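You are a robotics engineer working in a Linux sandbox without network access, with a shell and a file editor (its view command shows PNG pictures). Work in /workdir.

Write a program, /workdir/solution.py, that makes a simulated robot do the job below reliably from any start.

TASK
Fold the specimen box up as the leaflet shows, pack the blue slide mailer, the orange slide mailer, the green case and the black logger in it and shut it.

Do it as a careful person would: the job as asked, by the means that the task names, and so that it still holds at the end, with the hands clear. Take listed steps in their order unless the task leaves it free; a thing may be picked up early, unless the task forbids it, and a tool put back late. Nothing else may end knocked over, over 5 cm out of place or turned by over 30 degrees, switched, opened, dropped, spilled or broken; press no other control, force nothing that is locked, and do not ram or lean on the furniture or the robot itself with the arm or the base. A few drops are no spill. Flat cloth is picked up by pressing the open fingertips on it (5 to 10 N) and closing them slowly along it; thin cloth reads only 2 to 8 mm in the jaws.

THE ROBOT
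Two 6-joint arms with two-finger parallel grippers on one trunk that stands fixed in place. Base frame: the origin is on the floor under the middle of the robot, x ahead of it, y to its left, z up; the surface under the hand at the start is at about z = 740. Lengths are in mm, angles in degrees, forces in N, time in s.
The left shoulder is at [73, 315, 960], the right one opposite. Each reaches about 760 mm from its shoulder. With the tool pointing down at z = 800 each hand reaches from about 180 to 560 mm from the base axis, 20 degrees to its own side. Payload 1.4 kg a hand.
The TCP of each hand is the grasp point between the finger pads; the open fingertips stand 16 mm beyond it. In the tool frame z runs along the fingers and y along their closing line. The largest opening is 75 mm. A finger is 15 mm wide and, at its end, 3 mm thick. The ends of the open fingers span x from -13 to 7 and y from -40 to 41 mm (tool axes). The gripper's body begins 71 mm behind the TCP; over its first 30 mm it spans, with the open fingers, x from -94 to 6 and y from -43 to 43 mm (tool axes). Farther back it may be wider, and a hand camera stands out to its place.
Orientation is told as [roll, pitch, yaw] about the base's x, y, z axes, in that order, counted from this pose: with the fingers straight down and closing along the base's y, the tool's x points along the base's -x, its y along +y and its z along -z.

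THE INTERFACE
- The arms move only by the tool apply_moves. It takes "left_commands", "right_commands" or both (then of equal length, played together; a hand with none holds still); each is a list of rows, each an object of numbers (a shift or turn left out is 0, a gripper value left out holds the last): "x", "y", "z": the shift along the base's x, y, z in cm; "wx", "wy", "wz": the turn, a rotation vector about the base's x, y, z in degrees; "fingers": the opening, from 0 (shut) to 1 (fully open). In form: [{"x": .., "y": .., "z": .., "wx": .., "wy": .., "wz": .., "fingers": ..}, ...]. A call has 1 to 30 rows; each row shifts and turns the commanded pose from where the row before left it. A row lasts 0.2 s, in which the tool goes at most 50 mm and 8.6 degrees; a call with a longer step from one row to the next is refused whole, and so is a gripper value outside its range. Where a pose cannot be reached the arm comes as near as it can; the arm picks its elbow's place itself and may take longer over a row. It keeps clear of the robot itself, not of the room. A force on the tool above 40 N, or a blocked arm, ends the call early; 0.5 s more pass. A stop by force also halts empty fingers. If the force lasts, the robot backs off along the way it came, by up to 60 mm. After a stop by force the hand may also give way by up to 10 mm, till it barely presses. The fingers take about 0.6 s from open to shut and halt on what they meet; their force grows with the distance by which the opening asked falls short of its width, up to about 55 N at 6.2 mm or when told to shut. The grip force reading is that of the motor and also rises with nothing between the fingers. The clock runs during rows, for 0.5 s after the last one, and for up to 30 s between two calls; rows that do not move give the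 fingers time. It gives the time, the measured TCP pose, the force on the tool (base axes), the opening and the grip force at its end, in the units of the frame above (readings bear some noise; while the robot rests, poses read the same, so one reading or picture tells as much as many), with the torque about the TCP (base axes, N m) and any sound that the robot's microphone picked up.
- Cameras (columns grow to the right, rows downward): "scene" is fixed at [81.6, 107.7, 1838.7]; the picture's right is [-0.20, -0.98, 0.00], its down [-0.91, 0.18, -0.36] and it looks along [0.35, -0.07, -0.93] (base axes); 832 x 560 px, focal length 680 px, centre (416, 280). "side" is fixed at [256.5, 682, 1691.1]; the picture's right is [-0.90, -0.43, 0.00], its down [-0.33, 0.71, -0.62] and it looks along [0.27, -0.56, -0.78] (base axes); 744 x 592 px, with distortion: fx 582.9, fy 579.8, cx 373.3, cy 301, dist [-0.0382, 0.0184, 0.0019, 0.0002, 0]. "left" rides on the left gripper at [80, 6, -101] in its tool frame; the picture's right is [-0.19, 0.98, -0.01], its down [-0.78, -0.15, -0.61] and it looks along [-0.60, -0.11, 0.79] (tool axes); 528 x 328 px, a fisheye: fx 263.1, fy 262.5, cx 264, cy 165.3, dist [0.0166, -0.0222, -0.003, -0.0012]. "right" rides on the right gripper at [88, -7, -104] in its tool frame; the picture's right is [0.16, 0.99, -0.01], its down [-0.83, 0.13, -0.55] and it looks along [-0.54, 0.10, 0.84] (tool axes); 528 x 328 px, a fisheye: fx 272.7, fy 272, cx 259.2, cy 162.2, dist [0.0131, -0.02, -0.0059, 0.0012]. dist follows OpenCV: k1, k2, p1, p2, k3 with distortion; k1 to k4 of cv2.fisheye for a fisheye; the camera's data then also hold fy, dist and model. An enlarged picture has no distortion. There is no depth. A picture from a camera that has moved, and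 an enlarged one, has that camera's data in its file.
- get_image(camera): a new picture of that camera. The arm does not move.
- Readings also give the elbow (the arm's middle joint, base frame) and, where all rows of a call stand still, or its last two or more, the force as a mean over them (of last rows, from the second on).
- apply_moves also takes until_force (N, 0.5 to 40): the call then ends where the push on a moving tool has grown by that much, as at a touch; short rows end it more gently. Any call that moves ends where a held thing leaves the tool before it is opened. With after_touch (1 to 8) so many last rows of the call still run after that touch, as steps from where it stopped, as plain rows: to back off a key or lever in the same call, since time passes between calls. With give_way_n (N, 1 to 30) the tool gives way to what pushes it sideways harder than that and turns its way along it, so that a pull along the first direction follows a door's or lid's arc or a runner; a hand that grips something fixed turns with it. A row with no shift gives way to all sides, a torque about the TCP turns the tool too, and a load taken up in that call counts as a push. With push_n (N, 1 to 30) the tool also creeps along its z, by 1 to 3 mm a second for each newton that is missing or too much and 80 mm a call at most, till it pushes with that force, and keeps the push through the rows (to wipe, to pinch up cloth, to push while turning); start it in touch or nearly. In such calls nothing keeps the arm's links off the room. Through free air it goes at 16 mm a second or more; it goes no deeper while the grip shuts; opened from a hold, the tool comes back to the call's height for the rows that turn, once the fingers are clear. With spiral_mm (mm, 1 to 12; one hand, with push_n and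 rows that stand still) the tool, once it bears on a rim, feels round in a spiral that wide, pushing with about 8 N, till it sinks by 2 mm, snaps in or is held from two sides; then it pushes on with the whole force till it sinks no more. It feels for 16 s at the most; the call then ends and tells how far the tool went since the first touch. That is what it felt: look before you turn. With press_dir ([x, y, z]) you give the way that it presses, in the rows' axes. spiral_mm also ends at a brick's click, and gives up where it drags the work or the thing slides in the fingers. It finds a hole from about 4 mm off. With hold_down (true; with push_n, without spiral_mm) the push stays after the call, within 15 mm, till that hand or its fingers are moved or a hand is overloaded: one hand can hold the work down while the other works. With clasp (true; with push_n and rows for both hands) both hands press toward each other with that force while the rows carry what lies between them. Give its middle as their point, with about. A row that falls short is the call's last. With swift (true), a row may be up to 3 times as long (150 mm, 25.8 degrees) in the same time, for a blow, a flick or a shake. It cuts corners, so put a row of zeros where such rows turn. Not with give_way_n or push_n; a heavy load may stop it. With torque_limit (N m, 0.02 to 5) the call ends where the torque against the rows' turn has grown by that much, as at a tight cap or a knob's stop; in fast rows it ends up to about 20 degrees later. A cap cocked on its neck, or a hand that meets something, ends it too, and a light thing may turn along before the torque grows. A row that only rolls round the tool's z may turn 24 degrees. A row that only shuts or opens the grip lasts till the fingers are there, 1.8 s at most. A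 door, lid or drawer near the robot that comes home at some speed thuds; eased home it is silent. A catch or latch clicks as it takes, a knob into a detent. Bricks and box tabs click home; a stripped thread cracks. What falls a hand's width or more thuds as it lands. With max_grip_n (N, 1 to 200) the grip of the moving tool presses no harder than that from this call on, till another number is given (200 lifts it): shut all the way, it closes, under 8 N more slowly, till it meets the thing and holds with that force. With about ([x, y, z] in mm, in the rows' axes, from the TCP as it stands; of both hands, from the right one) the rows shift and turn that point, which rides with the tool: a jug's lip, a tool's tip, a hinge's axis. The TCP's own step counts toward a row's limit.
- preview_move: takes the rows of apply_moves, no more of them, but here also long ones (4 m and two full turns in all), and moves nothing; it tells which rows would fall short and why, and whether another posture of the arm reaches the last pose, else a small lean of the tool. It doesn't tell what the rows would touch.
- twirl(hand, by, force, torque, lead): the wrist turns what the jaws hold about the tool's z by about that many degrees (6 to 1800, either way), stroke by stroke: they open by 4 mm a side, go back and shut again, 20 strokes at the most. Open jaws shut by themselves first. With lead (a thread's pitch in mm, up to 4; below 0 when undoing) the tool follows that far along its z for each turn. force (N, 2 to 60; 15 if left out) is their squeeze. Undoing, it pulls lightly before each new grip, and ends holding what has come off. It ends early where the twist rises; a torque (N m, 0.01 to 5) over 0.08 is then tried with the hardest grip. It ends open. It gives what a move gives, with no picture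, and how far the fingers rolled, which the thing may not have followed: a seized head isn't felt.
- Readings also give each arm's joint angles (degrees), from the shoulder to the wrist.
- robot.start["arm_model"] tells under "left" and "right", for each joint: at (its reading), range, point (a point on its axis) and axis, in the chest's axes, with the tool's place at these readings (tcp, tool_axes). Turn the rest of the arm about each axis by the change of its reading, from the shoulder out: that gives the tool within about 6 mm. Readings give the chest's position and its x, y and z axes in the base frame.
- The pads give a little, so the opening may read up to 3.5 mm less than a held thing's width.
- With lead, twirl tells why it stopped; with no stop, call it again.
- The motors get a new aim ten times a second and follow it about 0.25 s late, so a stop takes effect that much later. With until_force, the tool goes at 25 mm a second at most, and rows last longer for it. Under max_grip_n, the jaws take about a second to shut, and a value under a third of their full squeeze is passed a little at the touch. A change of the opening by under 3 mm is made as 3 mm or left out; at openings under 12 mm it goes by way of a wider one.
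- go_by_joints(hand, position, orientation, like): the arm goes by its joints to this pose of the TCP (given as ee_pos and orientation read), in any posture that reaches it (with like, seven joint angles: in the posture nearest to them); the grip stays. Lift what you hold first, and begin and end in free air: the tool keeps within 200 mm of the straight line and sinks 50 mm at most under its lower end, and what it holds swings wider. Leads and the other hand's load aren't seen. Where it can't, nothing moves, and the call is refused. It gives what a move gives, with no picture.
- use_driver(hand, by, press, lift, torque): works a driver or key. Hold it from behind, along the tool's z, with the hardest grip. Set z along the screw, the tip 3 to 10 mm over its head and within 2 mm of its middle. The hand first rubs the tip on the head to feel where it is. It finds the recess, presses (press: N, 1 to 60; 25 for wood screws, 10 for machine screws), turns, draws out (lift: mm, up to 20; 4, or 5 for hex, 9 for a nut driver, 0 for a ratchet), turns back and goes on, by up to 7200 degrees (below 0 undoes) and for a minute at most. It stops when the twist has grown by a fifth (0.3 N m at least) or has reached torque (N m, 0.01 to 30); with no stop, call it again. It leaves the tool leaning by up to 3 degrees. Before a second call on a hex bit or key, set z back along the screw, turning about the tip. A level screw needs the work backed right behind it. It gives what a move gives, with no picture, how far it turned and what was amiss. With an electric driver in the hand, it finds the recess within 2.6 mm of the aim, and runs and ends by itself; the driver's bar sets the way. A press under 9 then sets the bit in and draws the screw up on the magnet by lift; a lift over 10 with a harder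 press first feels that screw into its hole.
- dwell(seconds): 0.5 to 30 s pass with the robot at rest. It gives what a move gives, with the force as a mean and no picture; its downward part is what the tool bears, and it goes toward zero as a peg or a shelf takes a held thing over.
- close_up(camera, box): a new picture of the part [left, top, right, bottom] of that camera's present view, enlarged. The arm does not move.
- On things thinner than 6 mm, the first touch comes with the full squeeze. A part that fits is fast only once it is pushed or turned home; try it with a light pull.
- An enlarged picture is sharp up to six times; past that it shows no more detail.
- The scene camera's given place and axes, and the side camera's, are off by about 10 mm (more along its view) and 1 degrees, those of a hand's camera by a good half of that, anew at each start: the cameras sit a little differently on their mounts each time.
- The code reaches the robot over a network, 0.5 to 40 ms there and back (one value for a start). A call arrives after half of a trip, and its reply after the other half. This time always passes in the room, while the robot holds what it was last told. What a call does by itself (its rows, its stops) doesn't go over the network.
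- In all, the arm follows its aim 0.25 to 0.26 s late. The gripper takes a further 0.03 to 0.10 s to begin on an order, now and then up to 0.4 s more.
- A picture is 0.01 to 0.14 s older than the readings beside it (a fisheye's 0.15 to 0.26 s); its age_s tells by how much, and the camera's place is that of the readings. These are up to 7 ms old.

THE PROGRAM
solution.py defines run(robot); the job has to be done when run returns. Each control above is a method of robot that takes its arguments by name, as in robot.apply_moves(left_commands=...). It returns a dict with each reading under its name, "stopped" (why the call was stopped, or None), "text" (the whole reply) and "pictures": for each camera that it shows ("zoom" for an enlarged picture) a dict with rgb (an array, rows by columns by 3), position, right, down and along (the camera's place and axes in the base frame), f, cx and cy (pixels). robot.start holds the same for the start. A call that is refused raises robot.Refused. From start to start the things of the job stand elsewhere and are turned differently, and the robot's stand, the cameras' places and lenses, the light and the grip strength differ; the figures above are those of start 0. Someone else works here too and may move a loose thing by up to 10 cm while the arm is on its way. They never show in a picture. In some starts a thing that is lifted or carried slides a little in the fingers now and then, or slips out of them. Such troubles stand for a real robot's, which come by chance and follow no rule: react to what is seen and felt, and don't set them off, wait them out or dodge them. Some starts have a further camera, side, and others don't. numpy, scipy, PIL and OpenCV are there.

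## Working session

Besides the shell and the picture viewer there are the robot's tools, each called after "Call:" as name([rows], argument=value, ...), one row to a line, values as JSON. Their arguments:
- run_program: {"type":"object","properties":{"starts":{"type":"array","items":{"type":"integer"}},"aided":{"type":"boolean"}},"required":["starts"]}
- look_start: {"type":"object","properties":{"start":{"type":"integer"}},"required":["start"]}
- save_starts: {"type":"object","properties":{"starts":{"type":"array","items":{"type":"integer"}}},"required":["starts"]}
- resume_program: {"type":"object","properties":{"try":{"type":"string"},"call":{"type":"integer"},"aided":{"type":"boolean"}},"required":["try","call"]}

Start 0 reads:
clock: 0.0
left_ee_pos: [255.5, 596.1, 951.0]
left_orientation: [0.6, -0.1, 0.2]
left_contact_force: [-0.1, -0.2, 0.4]
left_ft_torque: [-0.01, -0.01, 0.0]
left_grip_width: 75.0
left_grasp_force: 0.0
left_joint angles: [-50.9, 23.9, 0.0, 82.2, 73.4, 90.3, -50.7]
left_elbow: [139.8, 397.9, 1201.0]
right_ee_pos: [299.1, -402.9, 949.3]
right_orientation: [-0.9, 0.2, -0.1]
right_contact_force: [-0.1, 0.3, -0.2]
right_ft_torque: [-0.03, 0.0, 0.01]
right_grip_width: 75.0
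right_grasp_force: 0.0
right_joint angles: [-19.5, 6.6, 0.0, 104.6, 68.7, 90.9, -19.3]
right_elbow: [108.1, -316.9, 1222.2]
chest position: [0.0, 0.1, 959.9]
chest axes: [[1.0, 0.0004, 0.0], [-0.0004, 1.0, 0.0], [0.0, 0.0, 1.0]]
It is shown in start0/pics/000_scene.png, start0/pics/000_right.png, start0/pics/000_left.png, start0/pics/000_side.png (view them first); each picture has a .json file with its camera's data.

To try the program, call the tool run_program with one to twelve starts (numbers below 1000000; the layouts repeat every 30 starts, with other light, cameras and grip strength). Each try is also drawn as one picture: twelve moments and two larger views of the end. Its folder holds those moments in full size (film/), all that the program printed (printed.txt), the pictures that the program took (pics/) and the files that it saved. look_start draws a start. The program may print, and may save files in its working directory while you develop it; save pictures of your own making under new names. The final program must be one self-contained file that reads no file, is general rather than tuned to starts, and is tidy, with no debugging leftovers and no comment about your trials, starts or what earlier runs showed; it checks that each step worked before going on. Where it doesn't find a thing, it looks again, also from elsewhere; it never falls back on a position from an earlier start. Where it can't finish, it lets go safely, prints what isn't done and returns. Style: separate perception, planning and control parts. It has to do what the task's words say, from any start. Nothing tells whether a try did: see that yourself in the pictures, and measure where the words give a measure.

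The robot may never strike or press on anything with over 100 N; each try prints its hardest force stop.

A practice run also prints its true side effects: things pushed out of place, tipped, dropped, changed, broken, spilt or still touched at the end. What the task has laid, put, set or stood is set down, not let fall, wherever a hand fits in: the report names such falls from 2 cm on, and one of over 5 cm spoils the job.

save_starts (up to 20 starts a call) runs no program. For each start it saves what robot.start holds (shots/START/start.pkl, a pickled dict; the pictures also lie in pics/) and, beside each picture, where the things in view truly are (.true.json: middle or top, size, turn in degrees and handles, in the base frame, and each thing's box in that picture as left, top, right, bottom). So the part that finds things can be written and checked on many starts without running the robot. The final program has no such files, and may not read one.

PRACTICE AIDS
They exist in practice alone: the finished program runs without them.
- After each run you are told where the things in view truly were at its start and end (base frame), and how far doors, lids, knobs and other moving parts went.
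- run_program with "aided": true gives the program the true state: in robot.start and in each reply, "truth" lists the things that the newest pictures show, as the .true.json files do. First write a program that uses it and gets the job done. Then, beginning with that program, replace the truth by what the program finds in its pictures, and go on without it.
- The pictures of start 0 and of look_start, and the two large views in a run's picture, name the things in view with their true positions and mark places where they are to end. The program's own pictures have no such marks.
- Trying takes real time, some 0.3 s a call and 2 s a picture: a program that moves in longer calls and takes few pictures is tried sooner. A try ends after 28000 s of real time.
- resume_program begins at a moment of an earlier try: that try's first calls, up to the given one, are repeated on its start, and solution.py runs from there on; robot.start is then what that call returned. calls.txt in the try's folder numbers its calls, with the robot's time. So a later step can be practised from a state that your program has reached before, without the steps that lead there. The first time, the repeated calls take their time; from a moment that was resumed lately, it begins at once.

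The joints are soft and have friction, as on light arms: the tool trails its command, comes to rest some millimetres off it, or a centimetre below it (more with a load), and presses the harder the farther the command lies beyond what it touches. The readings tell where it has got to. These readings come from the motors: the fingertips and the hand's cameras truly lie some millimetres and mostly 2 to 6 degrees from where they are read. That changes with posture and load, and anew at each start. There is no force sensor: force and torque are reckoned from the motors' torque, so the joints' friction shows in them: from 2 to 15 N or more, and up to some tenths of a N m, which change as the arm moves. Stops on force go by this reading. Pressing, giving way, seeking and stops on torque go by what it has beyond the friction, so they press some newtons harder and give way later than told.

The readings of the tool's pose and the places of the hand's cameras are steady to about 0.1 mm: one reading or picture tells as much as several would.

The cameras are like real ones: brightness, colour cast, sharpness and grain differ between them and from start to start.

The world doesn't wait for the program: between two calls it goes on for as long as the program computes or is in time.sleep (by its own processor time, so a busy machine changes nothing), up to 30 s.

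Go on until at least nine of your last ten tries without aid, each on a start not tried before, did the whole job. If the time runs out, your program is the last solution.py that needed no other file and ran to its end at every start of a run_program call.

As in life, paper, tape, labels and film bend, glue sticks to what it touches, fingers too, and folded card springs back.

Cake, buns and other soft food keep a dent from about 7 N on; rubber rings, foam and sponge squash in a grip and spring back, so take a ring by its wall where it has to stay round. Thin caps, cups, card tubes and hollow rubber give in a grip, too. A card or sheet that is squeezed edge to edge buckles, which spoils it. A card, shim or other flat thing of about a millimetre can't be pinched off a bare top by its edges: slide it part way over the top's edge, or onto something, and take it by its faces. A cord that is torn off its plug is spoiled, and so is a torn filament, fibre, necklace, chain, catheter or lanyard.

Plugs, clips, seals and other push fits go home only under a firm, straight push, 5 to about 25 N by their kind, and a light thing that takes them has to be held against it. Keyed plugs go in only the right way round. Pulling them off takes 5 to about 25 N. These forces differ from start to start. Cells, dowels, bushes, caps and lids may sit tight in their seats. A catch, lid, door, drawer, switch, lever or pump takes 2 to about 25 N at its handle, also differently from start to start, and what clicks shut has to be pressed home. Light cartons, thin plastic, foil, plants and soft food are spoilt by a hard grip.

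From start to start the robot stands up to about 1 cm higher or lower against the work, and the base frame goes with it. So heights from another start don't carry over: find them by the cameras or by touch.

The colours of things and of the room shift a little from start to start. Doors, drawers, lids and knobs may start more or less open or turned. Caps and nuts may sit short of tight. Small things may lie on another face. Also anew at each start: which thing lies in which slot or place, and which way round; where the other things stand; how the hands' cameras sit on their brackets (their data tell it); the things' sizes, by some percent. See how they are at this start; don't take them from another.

```bash
cd /workdir; ls -laR . | head -50; cat start0/pics/000_scene.json; nproc; free -g; python3 -c "import cv2, scipy, numpy; print(cv2.__version__, scipy.__version__, numpy.__version__)"
```

```text
.:
total 16
drwxr-xr-x  4 agent agent 4096 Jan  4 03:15 .
drwxr-xr-x 22 root  root  4096 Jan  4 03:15 ..
drwxr-xr-x  2 agent agent 4096 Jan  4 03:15 pics
drwxr-xr-x  3 agent agent 4096 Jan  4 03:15 start0

./pics:
total 8
drwxr-xr-x 2 agent agent 4096 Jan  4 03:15 .
drwxr-xr-x 4 agent agent 4096 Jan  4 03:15 ..

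./start0:
total 12
drwxr-xr-x 3 agent agent 4096 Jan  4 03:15 .
drwxr-xr-x 4 agent agent 4096 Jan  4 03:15 ..
drwxr-xr-x 2 agent agent 4096 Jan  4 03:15 pics

./start0/pics:
total 1720
drwxr-xr-x 2 agent agent   4096 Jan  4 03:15 .
drwxr-xr-x 3 agent agent   4096 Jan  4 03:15 ..
-rw-r--r-- 1 agent agent    272 Jan  1  1970 000_left.json
-rw-r--r-- 1 agent agent 241642 Jan  1  1970 000_left.png
-rw-r--r-- 1 agent agent    273 Jan  1  1970 000_right.json
-rw-r--r-- 1 agent agent 241079 Jan  1  1970 000_right.png
-rw-r--r-- 1 agent agent    196 Jan  1  1970 000_scene.json
-rw-r--r-- 1 agent agent 617900 Jan  1  1970 000_scene.png
-rw-r--r-- 1 agent agent    274 Jan  1  1970 000_side.json
-rw-r--r-- 1 agent agent 631445 Jan  1  1970 000_side.png
{"position": [81.6, 107.7, 1838.7], "right": [-0.1976, -0.9803, 0.0], "down": [-0.9141, 0.1842, -0.3613], "along": [0.3542, -0.0714, -0.9324], "f": 680.1, "cx": 416.0, "cy": 280.0, "age_s": 0.077}2
               total        used        free      shared  buff/cache   available
Mem:               3           0           3           0           0           3
Swap:              0           0           0
4.12.0 1.16.1 2.3.5
```

View /workdir/start0/pics/000_scene.png

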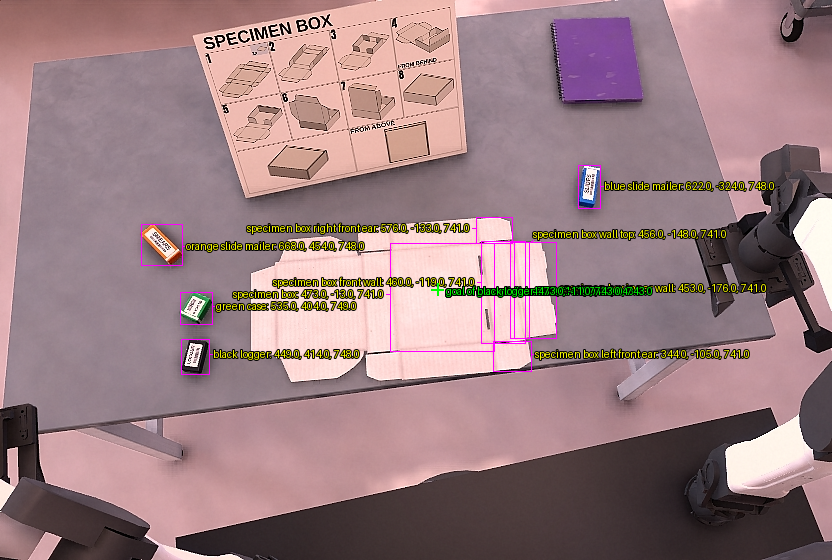

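View /workdir/start0/pics/000_side.png

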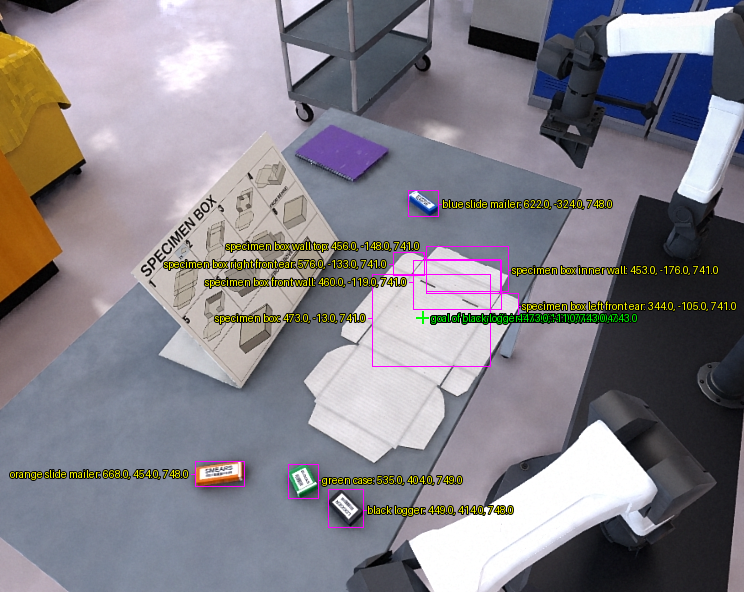

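View /workdir/start0/pics/000_left.png

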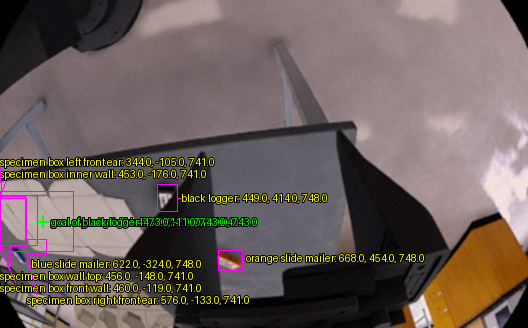

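View /workdir/start0/pics/000_right.png

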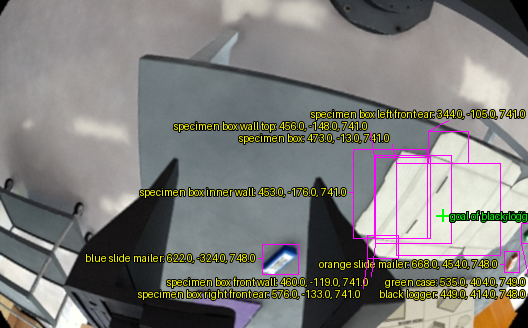

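Call:
save_starts(starts=[0,1,2,3,4,5,6,7,8,9,10,11,12,13,14,15,16,17,18,19])

```text
shots/0: start.pkl, pics/000_scene.true.json, pics/000_right.true.json, pics/000_left.true.json, pics/000_side.true.json
shots/1: start.pkl, pics/000_scene.true.json, pics/000_right.true.json, pics/000_left.true.json, pics/000_side.true.json
shots/2: start.pkl, pics/000_scene.true.json, pics/000_right.true.json, pics/000_left.true.json, pics/000_side.true.json
shots/3: start.pkl, pics/000_scene.true.json, pics/000_right.true.json, pics/000_left.true.json, pics/000_side.true.json
shots/4: start.pkl, pics/000_scene.true.json, pics/000_right.true.json, pics/000_left.true.json, pics/000_side.true.json
shots/5: start.pkl, pics/000_scene.true.json, pics/000_right.true.json, pics/000_left.true.json, pics/000_side.true.json
shots/6: start.pkl, pics/000_scene.true.json, pics/000_right.true.json, pics/000_left.true.json, pics/000_side.true.json
shots/7: start.pkl, pics/000_scene.true.json, pics/000_right.true.json, pics/000_left.true.json, pics/000_side.true.json
shots/8: start.pkl, pics/000_scene.true.json, pics/000_right.true.json, pics/000_left.true.json, pics/000_side.true.json
shots/9: start.pkl, pics/000_scene.true.json, pics/000_right.true.json, pics/000_left.true.json, pics/000_side.true.json
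shots/10: start.pkl, pics/000_scene.true.json, pics/000_right.true.json, pics/000_left.true.json, pics/000_side.true.json
shots/11: start.pkl, pics/000_scene.true.json, pics/000_right.true.json, pics/000_left.true.json, pics/000_side.true.json
shots/12: start.pkl, pics/000_scene.true.json, pics/000_right.true.json, pics/000_left.true.json, pics/000_side.true.json
shots/13: start.pkl, pics/000_scene.true.json, pics/000_right.true.json, pics/000_left.true.json, pics/000_side.true.json
shots/14: start.pkl, pics/000_scene.true.json, pics/000_right.true.json, pics/000_left.true.json, pics/000_side.true.json
shots/15: start.pkl, pics/000_scene.true.json, pics/000_right.true.json, pics/000_left.true.json, pics/000_side.true.json
shots/16: start.pkl, pics/000_scene.true.json, pics/000_right.true.json, pics/000_left.true.json, pics/000_side.true.json
shots/17: start.pkl, pics/000_scene.true.json, pics/000_right.true.json, pics/000_left.true.json, pics/000_side.true.json
shots/18: start.pkl, pics/000_scene.true.json, pics/000_right.true.json, pics/000_left.true.json, pics/000_side.true.json
shots/19: start.pkl, pics/000_scene.true.json, pics/000_right.true.json, pics/000_left.true.json, pics/000_side.true.json
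```

Call:
save_starts(starts=[20,21,22,23,24,25,26,27,28,29])

```text
shots/20: start.pkl, pics/000_scene.true.json, pics/000_right.true.json, pics/000_left.true.json, pics/000_side.true.json
shots/21: start.pkl, pics/000_scene.true.json, pics/000_right.true.json, pics/000_left.true.json, pics/000_side.true.json
shots/22: start.pkl, pics/000_scene.true.json, pics/000_right.true.json, pics/000_left.true.json, pics/000_side.true.json
shots/23: start.pkl, pics/000_scene.true.json, pics/000_right.true.json, pics/000_left.true.json, pics/000_side.true.json
shots/24: start.pkl, pics/000_scene.true.json, pics/000_right.true.json, pics/000_left.true.json, pics/000_side.true.json
shots/25: start.pkl, pics/000_scene.true.json, pics/000_right.true.json, pics/000_left.true.json, pics/000_side.true.json
shots/26: start.pkl, pics/000_scene.true.json, pics/000_right.true.json, pics/000_left.true.json, pics/000_side.true.json
shots/27: start.pkl, pics/000_scene.true.json, pics/000_right.true.json, pics/000_left.true.json, pics/000_side.true.json
shots/28: start.pkl, pics/000_scene.true.json, pics/000_right.true.json, pics/000_left.true.json, pics/000_side.true.json
shots/29: start.pkl, pics/000_scene.true.json, pics/000_right.true.json, pics/000_left.true.json, pics/000_side.true.json
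```

```bash
cd /workdir; ls shots/0 shots/0/pics; cat shots/0/pics/000_scene.true.json; python3 -c "
import pickle
s=pickle.load(open('shots/0/start.pkl','rb'))
for k,v in s.items():
    if k=='pictures':
        for c,p in v.items():
            print(c,{a:(b if a!='rgb' else b.shape) for a,b in p.items()})
    else: print(k,':',v)
"
```

```text
shots/0:
pics
start.pkl

shots/0/pics:
000_left.json
000_left.png
000_left.true.json
000_right.json
000_right.png
000_right.true.json
000_scene.json
000_scene.png
000_scene.true.json
000_side.json
000_side.png
000_side.true.json
{"time_s": 0.0, "things": [{"name": "specimen box", "centre": [473.0, -13.0, 741.0], "size": [183.0, 163.0, 3.0], "yaw": -7.0, "tilt": 0, "foot_top_z": [740.0, 743.0], "box": [390, 243, 494, 351]}, {"name": "blue slide mailer", "centre": [622.0, -324.0, 748.0], "size": [79.0, 28.0, 17.0], "yaw": -24.0, "tilt": 0, "foot_top_z": [740.0, 757.0], "box": [578, 165, 600, 208]}, {"name": "specimen box inside", "top": [473.0, -11.0, 743.0], "size": [156.0, 126.0], "yaw": -7.0}, {"name": "orange slide mailer", "centre": [668.0, 454.0, 748.0], "size": [79.0, 28.0, 17.0], "yaw": -146.0, "tilt": 0, "foot_top_z": [740.0, 757.0], "box": [141, 224, 182, 265]}, {"name": "green case", "centre": [535.0, 404.0, 749.0], "size": [46.0, 34.0, 18.0], "yaw": 144.0, "tilt": 0, "foot_top_z": [740.0, 758.0], "box": [180, 292, 212, 324]}, {"name": "black logger", "centre": [449.0, 414.0, 748.0], "size": [54.0, 31.0, 17.0], "yaw": -19.0, "tilt": 0, "foot_top_z": [740.0, 757.0], "box": [181, 339, 209, 374]}, {"name": "specimen box inner wall", "centre": [453.0, -176.0, 741.0], "handles": [[451.0, -193.0, 741.0]], "moves": "turns", "axis": [-0.99, 0.12, 0.0], "pivot": [456.0, -151.0, 741.0], "now": -0.0, "shut_open": [90.0, 0.0], "box":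 [514, 242, 556, 338]}, {"name": "specimen box wall top", "centre": [456.0, -148.0, 741.0], "moves": "turns", "axis": [-0.99, 0.12, 0.0], "pivot": [457.0, -144.0, 741.0], "now": -0.0, "shut_open": [90.0, 0.0], "box": [510, 242, 529, 338]}, {"name": "specimen box left front ear", "centre": [344.0, -105.0, 741.0], "handles": [[351.0, -129.0, 741.0]], "moves": "turns", "axis": [-0.99, 0.12, 0.0], "pivot": [346.0, -76.0, 741.0], "now": -0.0, "shut_open": [90.0, 0.0], "box": [493, 341, 531, 371]}, {"name": "specimen box front wall", "centre": [460.0, -119.0, 741.0], "moves": "turns", "axis": [-0.99, 0.12, 0.0], "pivot": [463.0, -94.0, 741.0], "now": -0.0, "shut_open": [90.0, 0.0], "box": [481, 241, 525, 343]}, {"name": "specimen box right front ear", "centre": [576.0, -133.0, 741.0], "handles": [[569.0, -155.0, 741.0]], "moves": "turns", "axis": [-0.99, 0.12, 0.0], "pivot": [580.0, -104.0, 741.0], "now": -0.0, "shut_open": [90.0, 0.0], "box": [476, 217, 512, 243]}]}stopped : None
text : clock: 0.0
left_ee_pos: [255.5, 596.1, 951.0]
left_orientation: [0.6, -0.1, 0.2]
left_contact_force: [-0.1, -0.2, 0.4]
left_ft_torque: [-0.01, -0.01, 0.0]
left_grip_width: 75.0
left_grasp_force: 0.0
left_joint angles: [-50.9, 23.9, 0.0, 82.2, 73.4, 90.3, -50.7]
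left_elbow: [139.8, 397.9, 1201.0]
right_ee_pos: [299.1, -402.9, 949.3]
right_orientation: [-0.9, 0.2, -0.1]
right_contact_force: [-0.1, 0.3, -0.2]
right_ft_torque: [-0.03, 0.0, 0.01]
right_grip_width: 75.0
right_grasp_force: 0.0
right_joint angles: [-19.5, 6.6, 0.0, 104.6, 68.7, 90.9, -19.3]
right_elbow: [108.1, -316.9, 1222.2]
chest position: [0.0, 0.1, 959.9]
chest axes: [[1.0, 0.0004, 0.0], [-0.0004, 1.0, 0.0], [0.0, 0.0, 1.0]]
clock : 0.0
left_ee_pos : [255.5, 596.1, 951.0]
left_orientation : [0.6, -0.1, 0.2]
left_contact_force : [-0.1, -0.2, 0.4]
left_ft_torque : [-0.01, -0.01, 0.0]
left_grip_width : 75.0
left_grasp_force : 0.0
left_joint angles : [-50.9, 23.9, 0.0, 82.2, 73.4, 90.3, -50.7]
left_elbow : [139.8, 397.9, 1201.0]
right_ee_pos : [299.1, -402.9, 949.3]
right_orientation : [-0.9, 0.2, -0.1]
right_contact_force : [-0.1, 0.3, -0.2]
right_ft_torque : [-0.03, 0.0, 0.01]
right_grip_width : 75.0
right_grasp_force : 0.0
right_joint angles : [-19.5, 6.6, 0.0, 104.6, 68.7, 90.9, -19.3]
right_elbow : [108.1, -316.9, 1222.2]
chest position : [0.0, 0.1, 959.9]
chest axes : [[1.0, 0.0004, 0.0], [-0.0004, 1.0, 0.0], [0.0, 0.0, 1.0]]
scene {'position': array([  81.6,  107.7, 1838.7]), 'right': array([-0.1976, -0.9803,  0.    ]), 'down': array([-0.9141,  0.1842, -0.3613]), 'along': array([ 0.3542, -0.0714, -0.9324]), 'f': 680.1, 'cx': 416.0, 'cy': 280.0, 'age_s': 0.077, 'rgb': (560, 832, 3)}
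right {'position': array([ 210.7, -407.5, 1054.3]), 'right': array([-1.597e-01,  9.872e-01, -3.000e-04]), 'down': array([0.8297, 0.1344, 0.5417]), 'along': array([ 0.5348,  0.0862, -0.8406]), 'f': 272.7, 'cx': 259.2, 'cy': 162.2, 'fy': 272.0, 'dist': array([ 0.0131, -0.02  , -0.0059,  0.0012]), 'model': 'fisheye', 'age_s': 0.204, 'rgb': (328, 528, 3)}
left {'position': array([ 175.4,  600.8, 1051.7]), 'right': array([0.1831, 0.9829, 0.0208]), 'down': array([ 0.778 , -0.1578,  0.6081]), 'along': array([ 0.601 , -0.0951, -0.7936]), 'f': 263.1, 'cx': 264.0, 'cy': 165.3, 'fy': 262.5, 'dist': array([ 0.0166, -0.0222, -0.003 , -0.0012]), 'model': 'fisheye', 'age_s': 0.211, 'rgb': (328, 528, 3)}
side {'position': array([ 256.5,  682. , 1691.1]), 'right': array([-0.9034, -0.4288,  0.    ]), 'down': array([-0.3348,  0.7053, -0.6249]), 'along': array([ 0.268 , -0.5646, -0.7807]), 'f': 582.9, 'cx': 373.3, 'cy': 301.0, 'fy': 579.8, 'dist': array([-0.0382,  0.0184,  0.0019,  0.0002,  0.    ]), 'model': 'radial', 'age_s': 0.063, 'rgb': (592, 744, 3)}
arm_model : {'left': {'at': [-50.87, 23.88, 0.0, 82.15, 73.43, 90.35, -50.68], 'range': [[-148.0, 173.0], [-88.0, 118.0], [0.0, 0.0], [2.0, 175.0], [-88.0, 88.0], [2.0, 178.0], [-118.0, 118.0]], 'point': [[60.0, 300.0, -40.9], [72.6, 315.5, 0.0], [72.6, 315.5, 0.0], [140.1, 398.4, 241.4], [299.1, 593.9, 231.4], [324.5, 625.1, 157.7], [299.6, 594.9, 122.1]], 'axis': [[0.0, 0.0, -1.0], [-0.7757, 0.6311, 0.0], [0.0, 0.0, 0.0], [-0.7757, 0.6311, 0.0], [-0.7757, 0.6311, 0.0], [0.631, 0.7757, 0.0092], [-0.0011, -0.011, 0.9999]], 'slides': [False, False, False, False, False, False, False], 'tcp': [255.7, 596.2, -9.0], 'tool_axes': [[-1.0, -0.0034, -0.0012], [-0.0034, 0.9999, 0.011], [0.0011, 0.011, -0.9999]]}, 'right': {'at': [-19.47, 6.64, 0.0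, 104.56, 68.72, 90.95, -19.3], 'range': [[-148.0, 173.0], [-88.0, 118.0], [0.0, 0.0], [2.0, 175.0], [-88.0, 88.0], [2.0, 178.0], [-118.0, 118.0]], 'point': [[60.0, -300.0, -40.9], [78.9, -306.6, 0.0], [78.9, -306.6, 0.0], [107.6, -316.8, 262.2], [343.4, -400.2, 229.6], [380.8, -413.4, 155.7], [343.4, -400.8, 120.3]], 'axis': [[0.0, 0.0, 1.0], [0.3333, 0.9428, 0.0], [0.0, 0.0, 0.0], [0.3333, 0.9428, 0.0], [0.3333, 0.9428, 0.0], [-0.9428, 0.3333, -0.0014], [-0.0042, -0.0161, -0.9999]], 'slides': [False, False, False, False, False, False, False], 'tcp': [298.8, -402.8, -10.5], 'tool_axes': [[-1.0, 0.003, 0.0041], [0.0029, 0.9999, -0.0161], [-0.0042, -0.0161, -0.9999]]}}
```

```bash
cd /workdir; python3 -c "
import json,pickle
for s in range(30):
    t=json.load(open(f'shots/{s}/pics/000_scene.true.json'))['things']
    st=pickle.load(open(f'shots/{s}/start.pkl','rb'))
    d={x['name']:x for x in t}
    b=d['specimen box']
    print(s,'side' in st, b['centre'],b['size'],b['yaw'],d.get('specimen box inside',{}).get('size'), st['scene']['position'],st['scene']['f'])
    for n in d:
        if not n.startswith('specimen'): print('     ',n,d[n]['centre'],d[n]['size'],d[n]['yaw'],d[n]['tilt'])
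"
python3 -c "
import cv2,numpy as np
ims=[cv2.resize(cv2.imread(f'shots/{s}/pics/000_scene.png'),(416,280),interpolation=cv2.INTER_AREA) for s in range(30)]
for i,im in enumerate(ims): cv2.putText(im,str(i),(5,25),0,0.8,(0,255,255),2)
cv2.imwrite('pics/m1.png',np.vstack([np.hstack(ims[r*4:r*4+4]) for r in range(4)]))
ims+= [ims[0]*0]*2
cv2.imwrite('pics/m2.png',np.vstack([np.hstack(ims[r*4:r*4+4]) for r in range(4,8)]))
"
```

```text
Traceback (most recent call last):
  File "<string>", line 8, in <module>
    print(s,'side' in st, b['centre'],b['size'],b['yaw'],d.get('specimen box inside',{}).get('size'), st['scene']['position'],st['scene']['f'])
                                                                                                      ~~^^^^^^^^^
KeyError: 'scene'
```

View /workdir/pics/m1.png

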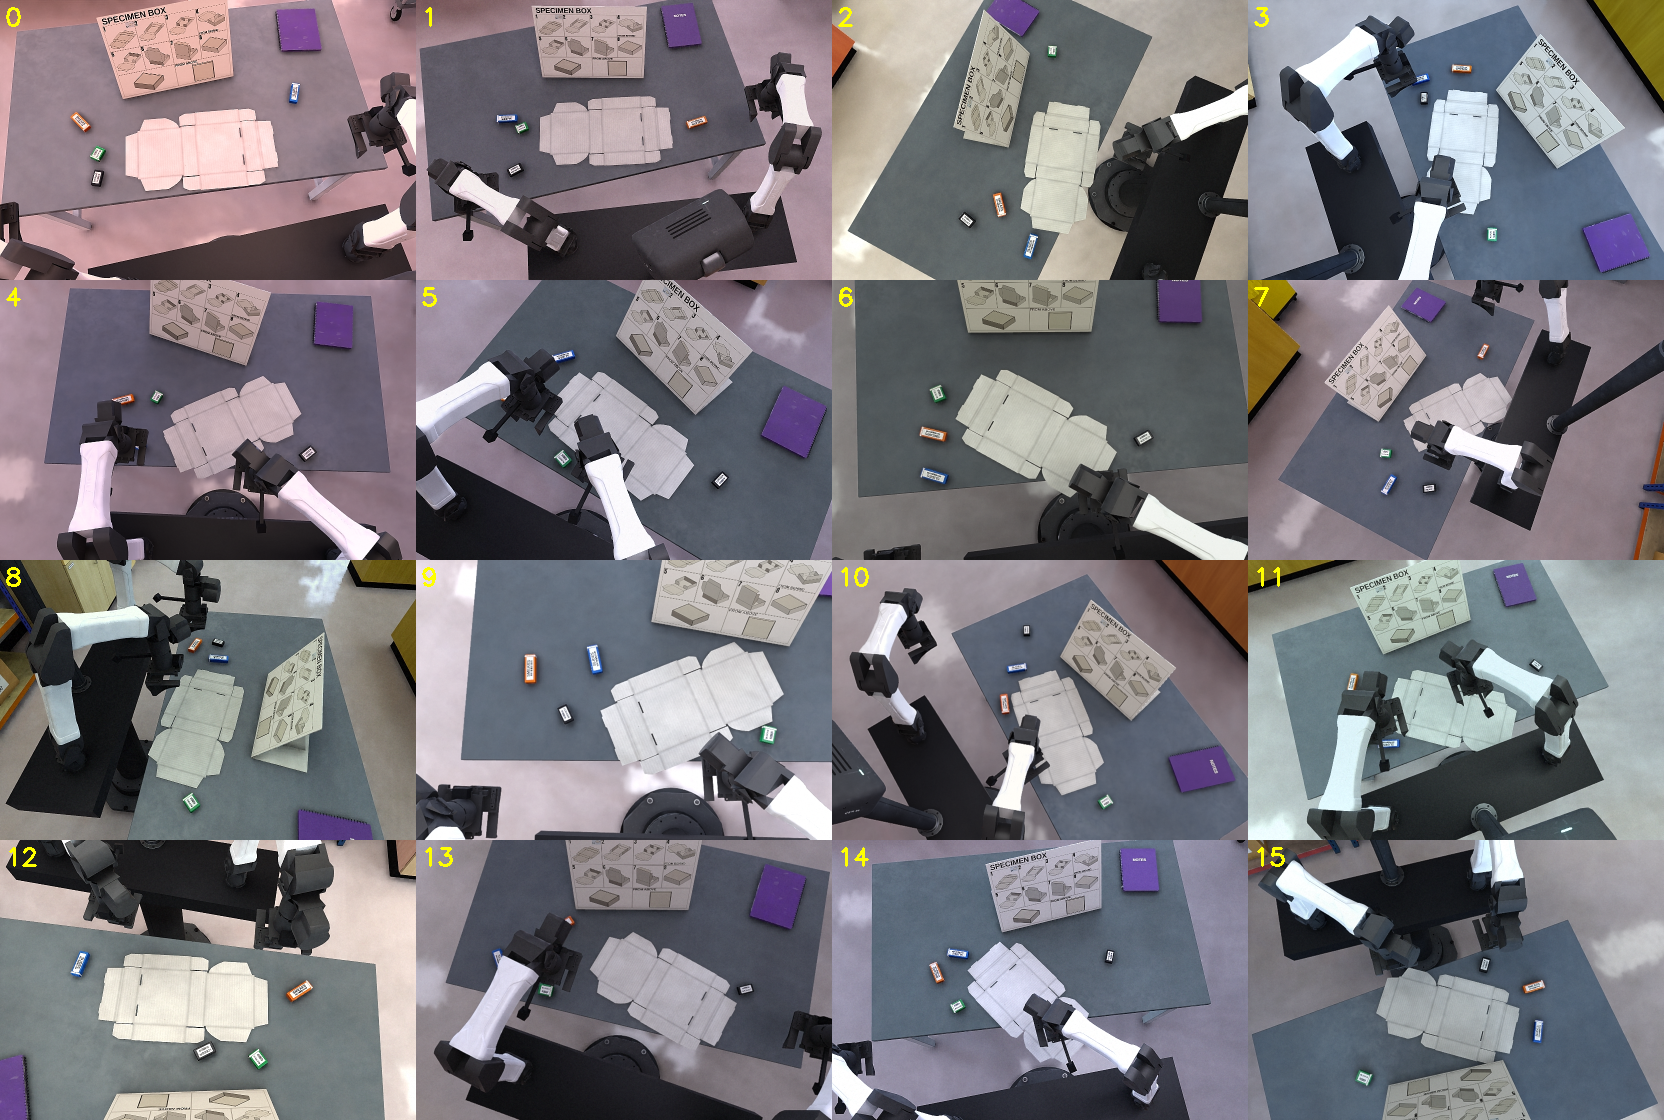

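View /workdir/pics/m2.png

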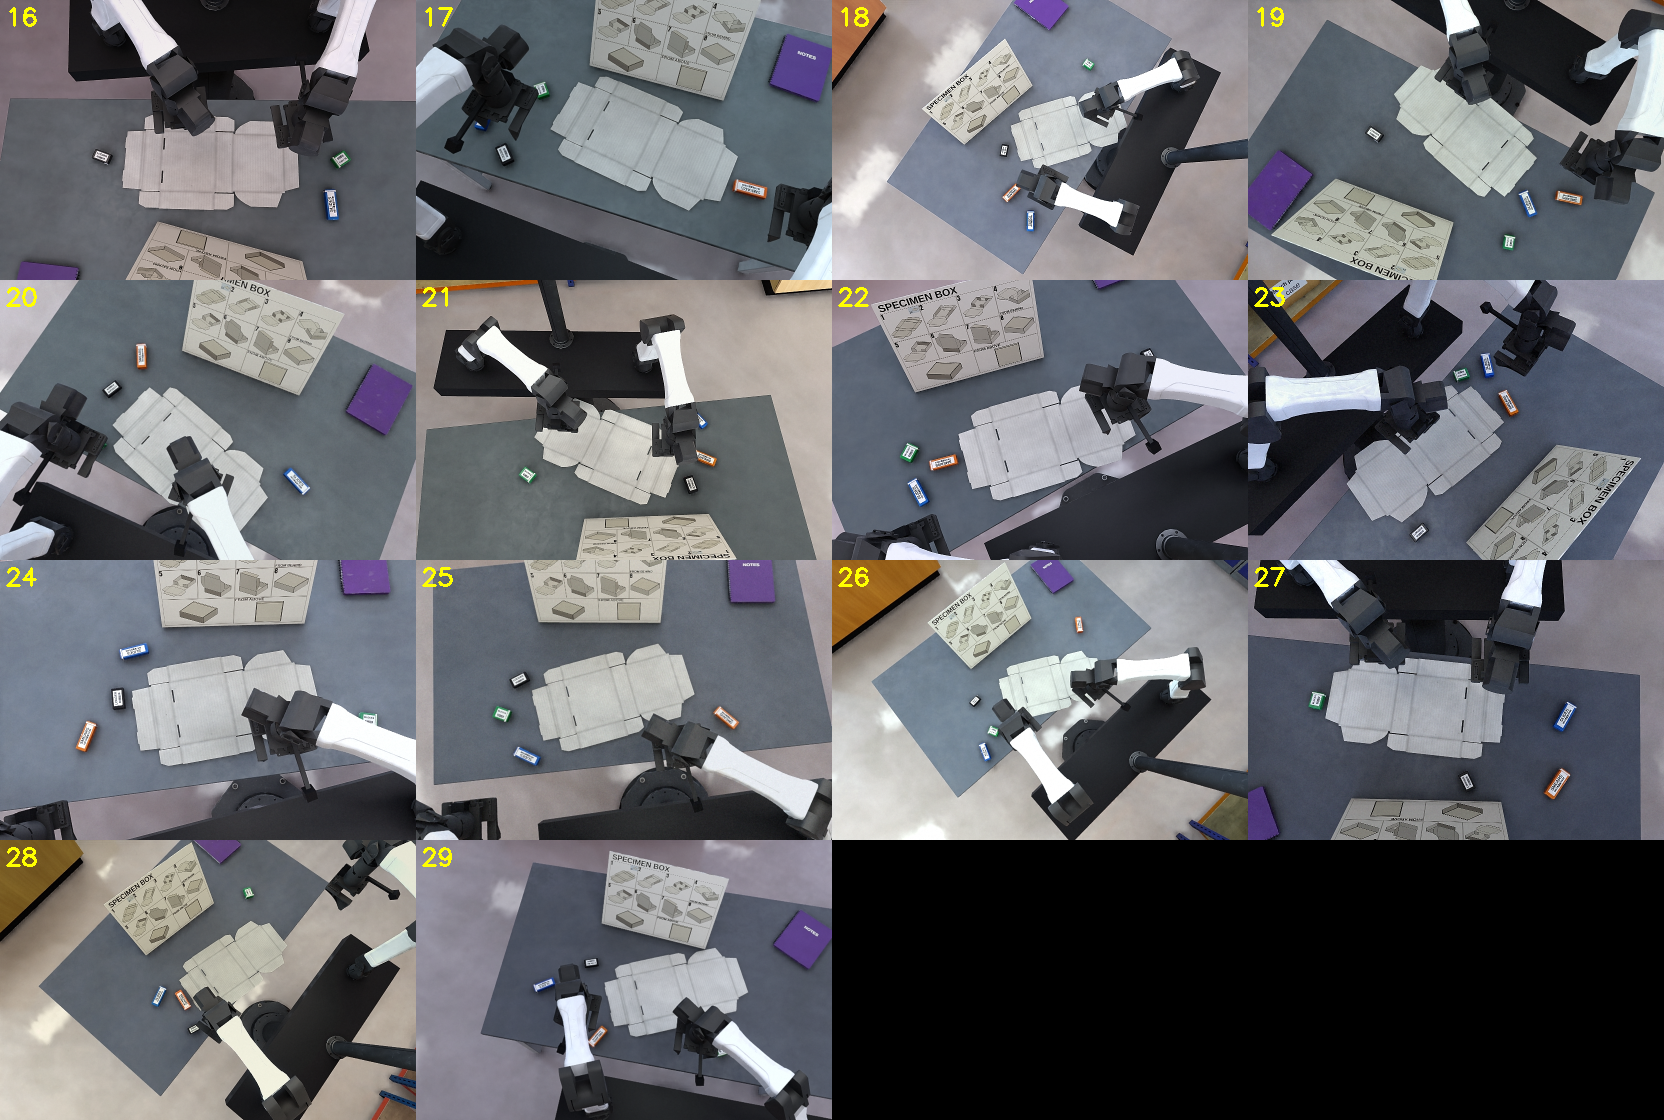

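```bash
cd /workdir; python3 -c "
import json,pickle
for s in range(30):
    t=json.load(open(f'shots/{s}/pics/000_scene.true.json'))['things']
    st=pickle.load(open(f'shots/{s}/start.pkl','rb'))
    d={x['name']:x for x in t}
    b=d['specimen box']
    P=st['pictures']
    print(s,'side' in P, b['centre'],b['size'],b['yaw'],d.get('specimen box inside',{}).get('size'), P['scene']['position'],P['scene']['f'],P['scene']['rgb'].shape,P['scene'].get('model'), st['chest position'])
    print('     ',' | '.join(f\"{n[:5]} {[int(v) for v in d[n]['centre'][:2]]} {[int(v) for v in d[n]['size']]} {d[n]['yaw']} {d[n]['tilt']}\" for n in d if not n.startswith('specimen')))
"

```

```text
0 True [473.0, -13.0, 741.0] [183.0, 163.0, 3.0] -7.0 [156.0, 126.0] [  81.6  107.7 1838.7] 680.1 (560, 832, 3) None [0.0, 0.1, 959.9]
      blue  [622, -324] [79, 28, 17] -24.0 0 | orang [668, 454] [79, 28, 17] -146.0 0 | green [535, 404] [46, 34, 18] 144.0 0 | black [449, 414] [54, 31, 17] -19.0 0
1 True [484.0, 71.0, 736.0] [183.0, 163.0, 3.0] -3.0 [156.0, 126.0] [ -47.4  131.9 2162.4] 769.3 (560, 832, 3) None [-0.2, 0.0, 960.1]
      blue  [579, 525] [80, 29, 18] 86.0 0 | orang [480, -222] [80, 29, 18] 102.0 0 | green [533, 467] [45, 34, 18] 109.0 0 | black [365, 497] [57, 32, 18] 113.0 0
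2 True [507.0, 16.0, 734.0] [183.0, 163.0, 3.0] 15.0 [156.0, 126.0] [ 530.2  197.7 1875.9] 563.0 (560, 832, 3) None [0.0, 0.1, 960.0]
      blue  [467, 414] [89, 32, 19] -83.0 0 | orang [644, 323] [89, 32, 19] 130.0 0 | green [719, -351] [48, 36, 17] -70.0 0 | black [735, 429] [60, 34, 16] -14.0 0
3 True [494.0, 267.0, 735.0] [183.0, 163.0, 3.0] 148.0 [156.0, 126.0] [ 333.   -16.9 1755.6] 512.2 (560, 832, 3) None [-0.1, 0.0, 960.1]
      blue  [421, 572] [89, 32, 17] 172.0 0 | orang [615, 538] [89, 32, 17] 150.0 0 | green [413, -144] [46, 35, 19] 61.0 0 | black [406, 480] [55, 32, 16] -114.0 0
4 True [467.0, 82.0, 738.0] [183.0, 163.0, 3.0] -153.0 [156.0, 126.0] [ 269.1  117.8 1804.8] 576.7 (560, 832, 3) None [0.0, -0.1, 960.2]
      blue  [403, 386] [83, 30, 18] 67.0 0 | orang [571, 452] [83, 30, 18] 108.0 0 | green [590, 322] [45, 34, 19] -26.0 0 | black [399, -261] [60, 34, 16] -50.0 0
5 True [503.0, 63.0, 739.0] [183.0, 163.0, 3.0] 167.0 [156.0, 126.0] [ 194.  -143.9 1817.1] 666.1 (560, 832, 3) None [-0.0, 0.2, 959.9]
      blue  [657, 305] [81, 29, 17] 134.0 0 | orang [435, 378] [81, 29, 17] -79.0 0 | green [325, 123] [50, 37, 18] 68.0 0 | black [485, -366] [53, 30, 18] -21.0 0
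6 True [535.0, 245.0, 733.0] [183.0, 163.0, 3.0] 145.0 [156.0, 126.0] [ 391.6  195.1 1838.3] 674.5 (560, 832, 3) None [0.0, 0.0, 960.1]
      blue  [397, 530] [84, 30, 19] 67.0 0 | orang [531, 522] [84, 30, 19] 70.0 0 | green [662, 496] [51, 38, 19] 16.0 0 | black [437, -156] [57, 33, 17] 113.0 0
7 True [412.0, 131.0, 737.0] [183.0, 163.0, 3.0] 143.0 [156.0, 126.0] [ 228.7  405.1 1795. ] 463.0 (560, 832, 3) None [0.1, -0.1, 960.0]
      blue  [508, 516] [85, 30, 17] 87.0 0 | orang [390, -275] [85, 30, 17] 88.0 0 | green [589, 402] [49, 37, 18] 19.0 0 | black [341, 456] [58, 33, 17] 32.0 0
8 True [418.0, 28.0, 745.0] [183.0, 163.0, 3.0] 169.0 [156.0, 126.0] [ 472.7 -601.2 1588.7] 519.5 (560, 832, 3) None [0.0, 0.2, 960.0]
      blue  [458, 299] [91, 32, 19] 179.0 0 | orang [339, 383] [91, 32, 19] -109.0 0 | green [413, -356] [49, 36, 17] 131.0 0 | black [450, 413] [57, 32, 18] 162.0 0
9 True [489.0, 86.0, 733.0] [183.0, 163.0, 3.0] -157.0 [156.0, 126.0] [ 328.7  197.9 1810.5] 742.2 (560, 832, 3) None [0.1, -0.1, 959.9]
      blue  [647, 315] [86, 31, 18] 13.0 0 | orang [614, 506] [86, 31, 18] 4.0 0 | green [433, -190] [48, 36, 19] -13.0 0 | black [480, 394] [53, 30, 18] -153.0 0
10 True [550.0, 119.0, 736.0] [183.0, 163.0, 3.0] 163.0 [156.0, 126.0] [ 195.7 -297.2 2093.8] 696.5 (560, 832, 3) None [0.1, -0.0, 960.1]
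      blue  [552, 377] [86, 31, 18] -25.0 0 | orang [414, 265] [86, 31, 18] -117.0 0 | green [502, -290] [47, 35, 18] -5.0 0 | black [701, 517] [54, 31, 16] -123.0 0
11 True [395.0, 28.0, 740.0] [183.0, 163.0, 3.0] 145.0 [156.0, 126.0] [ 108.8   32.4 1811.8] 541.3 (560, 832, 3) None [-0.1, 0.1, 960.2]
      blue  [317, 250] [84, 30, 19] 72.0 0 | orang [612, 321] [84, 30, 19] 153.0 0 | green [357, 334] [45, 34, 17] -56.0 0 | black [419, -439] [53, 30, 16] -152.0 0
12 True [451.0, 144.0, 735.0] [183.0, 163.0, 3.0] 8.0 [156.0, 126.0] [ 748.5  332.5 1712.9] 654.2 (560, 832, 3) None [0.2, 0.1, 959.9]
      blue  [399, -141] [83, 30, 19] -2.0 0 | orang [352, 561] [83, 30, 19] 134.0 0 | green [585, 462] [48, 36, 18] -133.0 0 | black [593, 306] [60, 34, 18] -53.0 0
13 True [444.0, -104.0, 733.0] [183.0, 163.0, 3.0] -11.0 [156.0, 126.0] [ 275.6   35.5 1864.8] 627.5 (560, 832, 3) None [0.0, 0.1, 960.1]
      blue  [364, 549] [89, 32, 18] -139.0 0 | orang [560, 381] [89, 32, 18] 143.0 0 | green [318, 353] [50, 37, 18] -83.0 0 | black [548, -320] [53, 30, 17] 122.0 0
14 True [523.0, 47.0, 732.0] [183.0, 163.0, 3.0] 124.0 [156.0, 126.0] [ 161.6   50.2 2173.5] 769.3 (560, 832, 3) None [-0.0, -0.1, 960.0]
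      blue  [703, 249] [82, 29, 18] 71.0 0 | orang [642, 340] [82, 29, 18] 14.0 0 | green [495, 277] [48, 36, 18] 109.0 0 | black [585, -337] [52, 30, 17] -23.0 0
15 True [526.0, 132.0, 745.0] [183.0, 163.0, 3.0] 150.0 [156.0, 126.0] [ 589.1   78.6 1803.8] 570.0 (560, 832, 3) None [0.0, 0.2, 959.9]
      blue  [642, 377] [81, 29, 17] 156.0 0 | orang [480, 414] [81, 29, 17] 92.0 0 | green [639, -274] [52, 39, 17] 55.0 0 | black [349, 258] [58, 33, 16] 149.0 0
16 True [420.0, -116.0, 738.0] [183.0, 163.0, 3.0] -6.0 [156.0, 126.0] [ 631.9  -80.7 1755.4] 700.5 (560, 832, 3) None [-0.2, 0.0, 960.0]
      blue  [582, 286] [86, 31, 18] 177.0 0 | orang [389, 246] [86, 31, 18] -158.0 0 | green [454, 337] [47, 36, 19] -62.0 0 | black [389, -370] [53, 30, 18] 65.0 0
17 True [499.0, 29.0, 750.0] [183.0, 163.0, 3.0] 174.0 [156.0, 126.0] [ 111.4 -134.  1764.1] 761.7 (560, 832, 3) None [-0.0, 0.0, 960.0]
      blue  [402, 417] [87, 31, 19] 6.0 0 | orang [455, -357] [87, 31, 19] 95.0 0 | green [535, 298] [47, 35, 17] 42.0 0 | black [315, 311] [59, 34, 18] 48.0 0
18 True [440.0, 113.0, 738.0] [183.0, 163.0, 3.0] 134.0 [156.0, 126.0] [ 410.2  312.2 2157.9] 624.5 (560, 832, 3) None [0.1, 0.0, 960.1]
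      blue  [351, 520] [88, 31, 19] -63.0 0 | orang [485, 451] [88, 31, 19] 73.0 0 | green [447, -242] [47, 35, 19] -8.0 0 | black [605, 299] [57, 33, 17] 107.0 0
19 True [402.0, 151.0, 747.0] [183.0, 163.0, 3.0] 172.0 [156.0, 126.0] [ 558.9  166.6 1798.4] 620.0 (560, 832, 3) None [0.1, -0.1, 960.0]
      blue  [488, 401] [84, 30, 17] -125.0 0 | orang [397, 505] [84, 30, 17] -68.0 0 | green [627, 414] [44, 33, 18] -157.0 0 | black [580, -157] [57, 33, 16] 89.0 0
20 True [418.0, 150.0, 738.0] [183.0, 163.0, 3.0] 161.0 [156.0, 126.0] [ 306.1   -4.3 1772.3] 656.1 (560, 832, 3) None [-0.1, -0.1, 959.9]
      blue  [459, -247] [85, 30, 19] -116.0 0 | orang [646, 371] [85, 30, 19] 28.0 0 | green [318, 368] [47, 35, 19] 150.0 0 | black [504, 410] [57, 32, 18] 154.0 0
21 True [361.0, 237.0, 737.0] [183.0, 163.0, 3.0] 157.0 [156.0, 126.0] [ 749.9  234.1 2059.6] 769.3 (560, 832, 3) None [-0.1, 0.1, 959.9]
      blue  [219, 503] [84, 30, 17] -140.0 0 | orang [372, 519] [84, 30, 17] -113.0 0 | green [440, -101] [49, 37, 19] 56.0 0 | black [467, 467] [58, 33, 18] 17.0 0
22 True [375.0, 224.0, 745.0] [183.0, 163.0, 3.0] 172.0 [156.0, 126.0] [ 180.6  290.8 1838.4] 736.5 (560, 832, 3) None [0.1, -0.0, 960.1]
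      blue  [370, 566] [80, 29, 18] 7.0 0 | orang [421, 469] [80, 29, 18] 81.0 0 | green [490, 550] [49, 37, 18] -49.0 0 | black [464, -250] [59, 34, 17] 179.0 0
23 True [347.0, 115.0, 732.0] [183.0, 163.0, 3.0] 169.0 [156.0, 126.0] [ 564.2 -106.1 1713.5] 627.2 (560, 832, 3) None [0.0, -0.0, 960.1]
      blue  [294, 415] [90, 32, 19] 139.0 0 | orang [438, 344] [90, 32, 19] 154.0 0 | green [248, 326] [51, 38, 18] -121.0 0 | black [484, -155] [52, 30, 18] 81.0 0
24 True [451.0, 157.0, 744.0] [183.0, 163.0, 3.0] 176.0 [156.0, 126.0] [ 251.8  184.6 1831.9] 769.3 (560, 832, 3) None [0.2, 0.0, 959.9]
      blue  [662, 308] [81, 29, 17] 91.0 0 | orang [453, 486] [81, 29, 17] -33.0 0 | green [306, -284] [48, 36, 17] -111.0 0 | black [536, 380] [60, 35, 18] -7.0 0
25 True [510.0, 248.0, 736.0] [183.0, 163.0, 3.0] -172.0 [156.0, 126.0] [ 311.3  173.4 1814.3] 670.5 (560, 832, 3) None [0.1, 0.0, 960.0]
      blue  [357, 478] [82, 29, 18] 58.0 0 | orang [391, -173] [82, 29, 18] 41.0 0 | green [503, 547] [51, 38, 19] -118.0 0 | black [610, 482] [60, 34, 17] -69.0 0
26 True [512.0, 73.0, 747.0] [183.0, 163.0, 3.0] 151.0 [156.0, 126.0] [ 292.6  232.4 1831.7] 442.2 (560, 832, 3) None [0.1, 0.0, 960.0]
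      blue  [447, 480] [83, 30, 19] -19.0 0 | orang [611, -309] [83, 30, 19] 143.0 0 | green [492, 387] [50, 38, 19] 26.0 0 | black [670, 359] [54, 31, 18] -84.0 0
27 True [415.0, 81.0, 736.0] [183.0, 163.0, 3.0] 174.0 [156.0, 126.0] [ 613.5  122.7 1791.8] 717.8 (560, 832, 3) None [-0.1, -0.0, 960.1]
      blue  [442, 451] [87, 31, 19] 148.0 0 | orang [634, 418] [87, 31, 19] 144.0 0 | green [400, -279] [48, 36, 18] 169.0 0 | black [630, 163] [53, 30, 17] -153.0 0
28 True [495.0, 15.0, 732.0] [183.0, 163.0, 3.0] 164.0 [156.0, 126.0] [ 395.   247.5 1795.8] 465.3 (560, 832, 3) None [0.1, 0.2, 959.9]
      blue  [650, 287] [90, 32, 18] -75.0 0 | orang [555, 232] [90, 32, 18] 161.0 0 | green [646, -380] [52, 39, 18] 147.0 0 | black [435, 299] [52, 30, 18] 66.0 0
29 True [503.0, 174.0, 751.0] [183.0, 163.0, 3.0] -157.0 [156.0, 126.0] [  72.9  219.5 2133.6] 769.3 (560, 832, 3) None [0.0, -0.1, 959.9]
      blue  [455, 601] [79, 28, 19] 124.0 0 | orang [300, 365] [79, 28, 19] 150.0 0 | green [335, -74] [47, 36, 19] -153.0 0 | black [575, 446] [54, 31, 16] 109.0 0
```

```bash
cd /workdir; cat > solution.py <<'EOF'
import numpy as np, cv2, pickle
def run(robot):
    print([a for a in dir(robot) if not a.startswith('_')])
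    r = robot.close_up(camera='scene', box=[190,0,470,200])
    print(r['text']); print({k:v for k,v in r['pictures']['zoom'].items() if k!='rgb'}, r['pictures']['zoom']['rgb'].shape)
    for box in ([200,30,340,130],[320,10,460,110],[210,85,350,185],[330,60,470,160],[240,205,560,395],[440,210,570,300],[440,290,570,380],[240,220,400,320],[240,300,400,400]):
        r = robot.close_up(camera='scene', box=box)
    r = robot.apply_moves(left_commands=[{'z':1}])
    print(r['text']); print(r.keys(), r['pictures'].keys())
    r = robot.preview_move(left_commands=[{'x':20,'y':-50,'z':-15}])
    print(r['text']); print(r.keys())
    r = robot.get_image(camera='left')
    print(r['text']); print(r.keys())
    if 'truth' in r: print(r['truth'])
EOF
```

```text
(no output)
```

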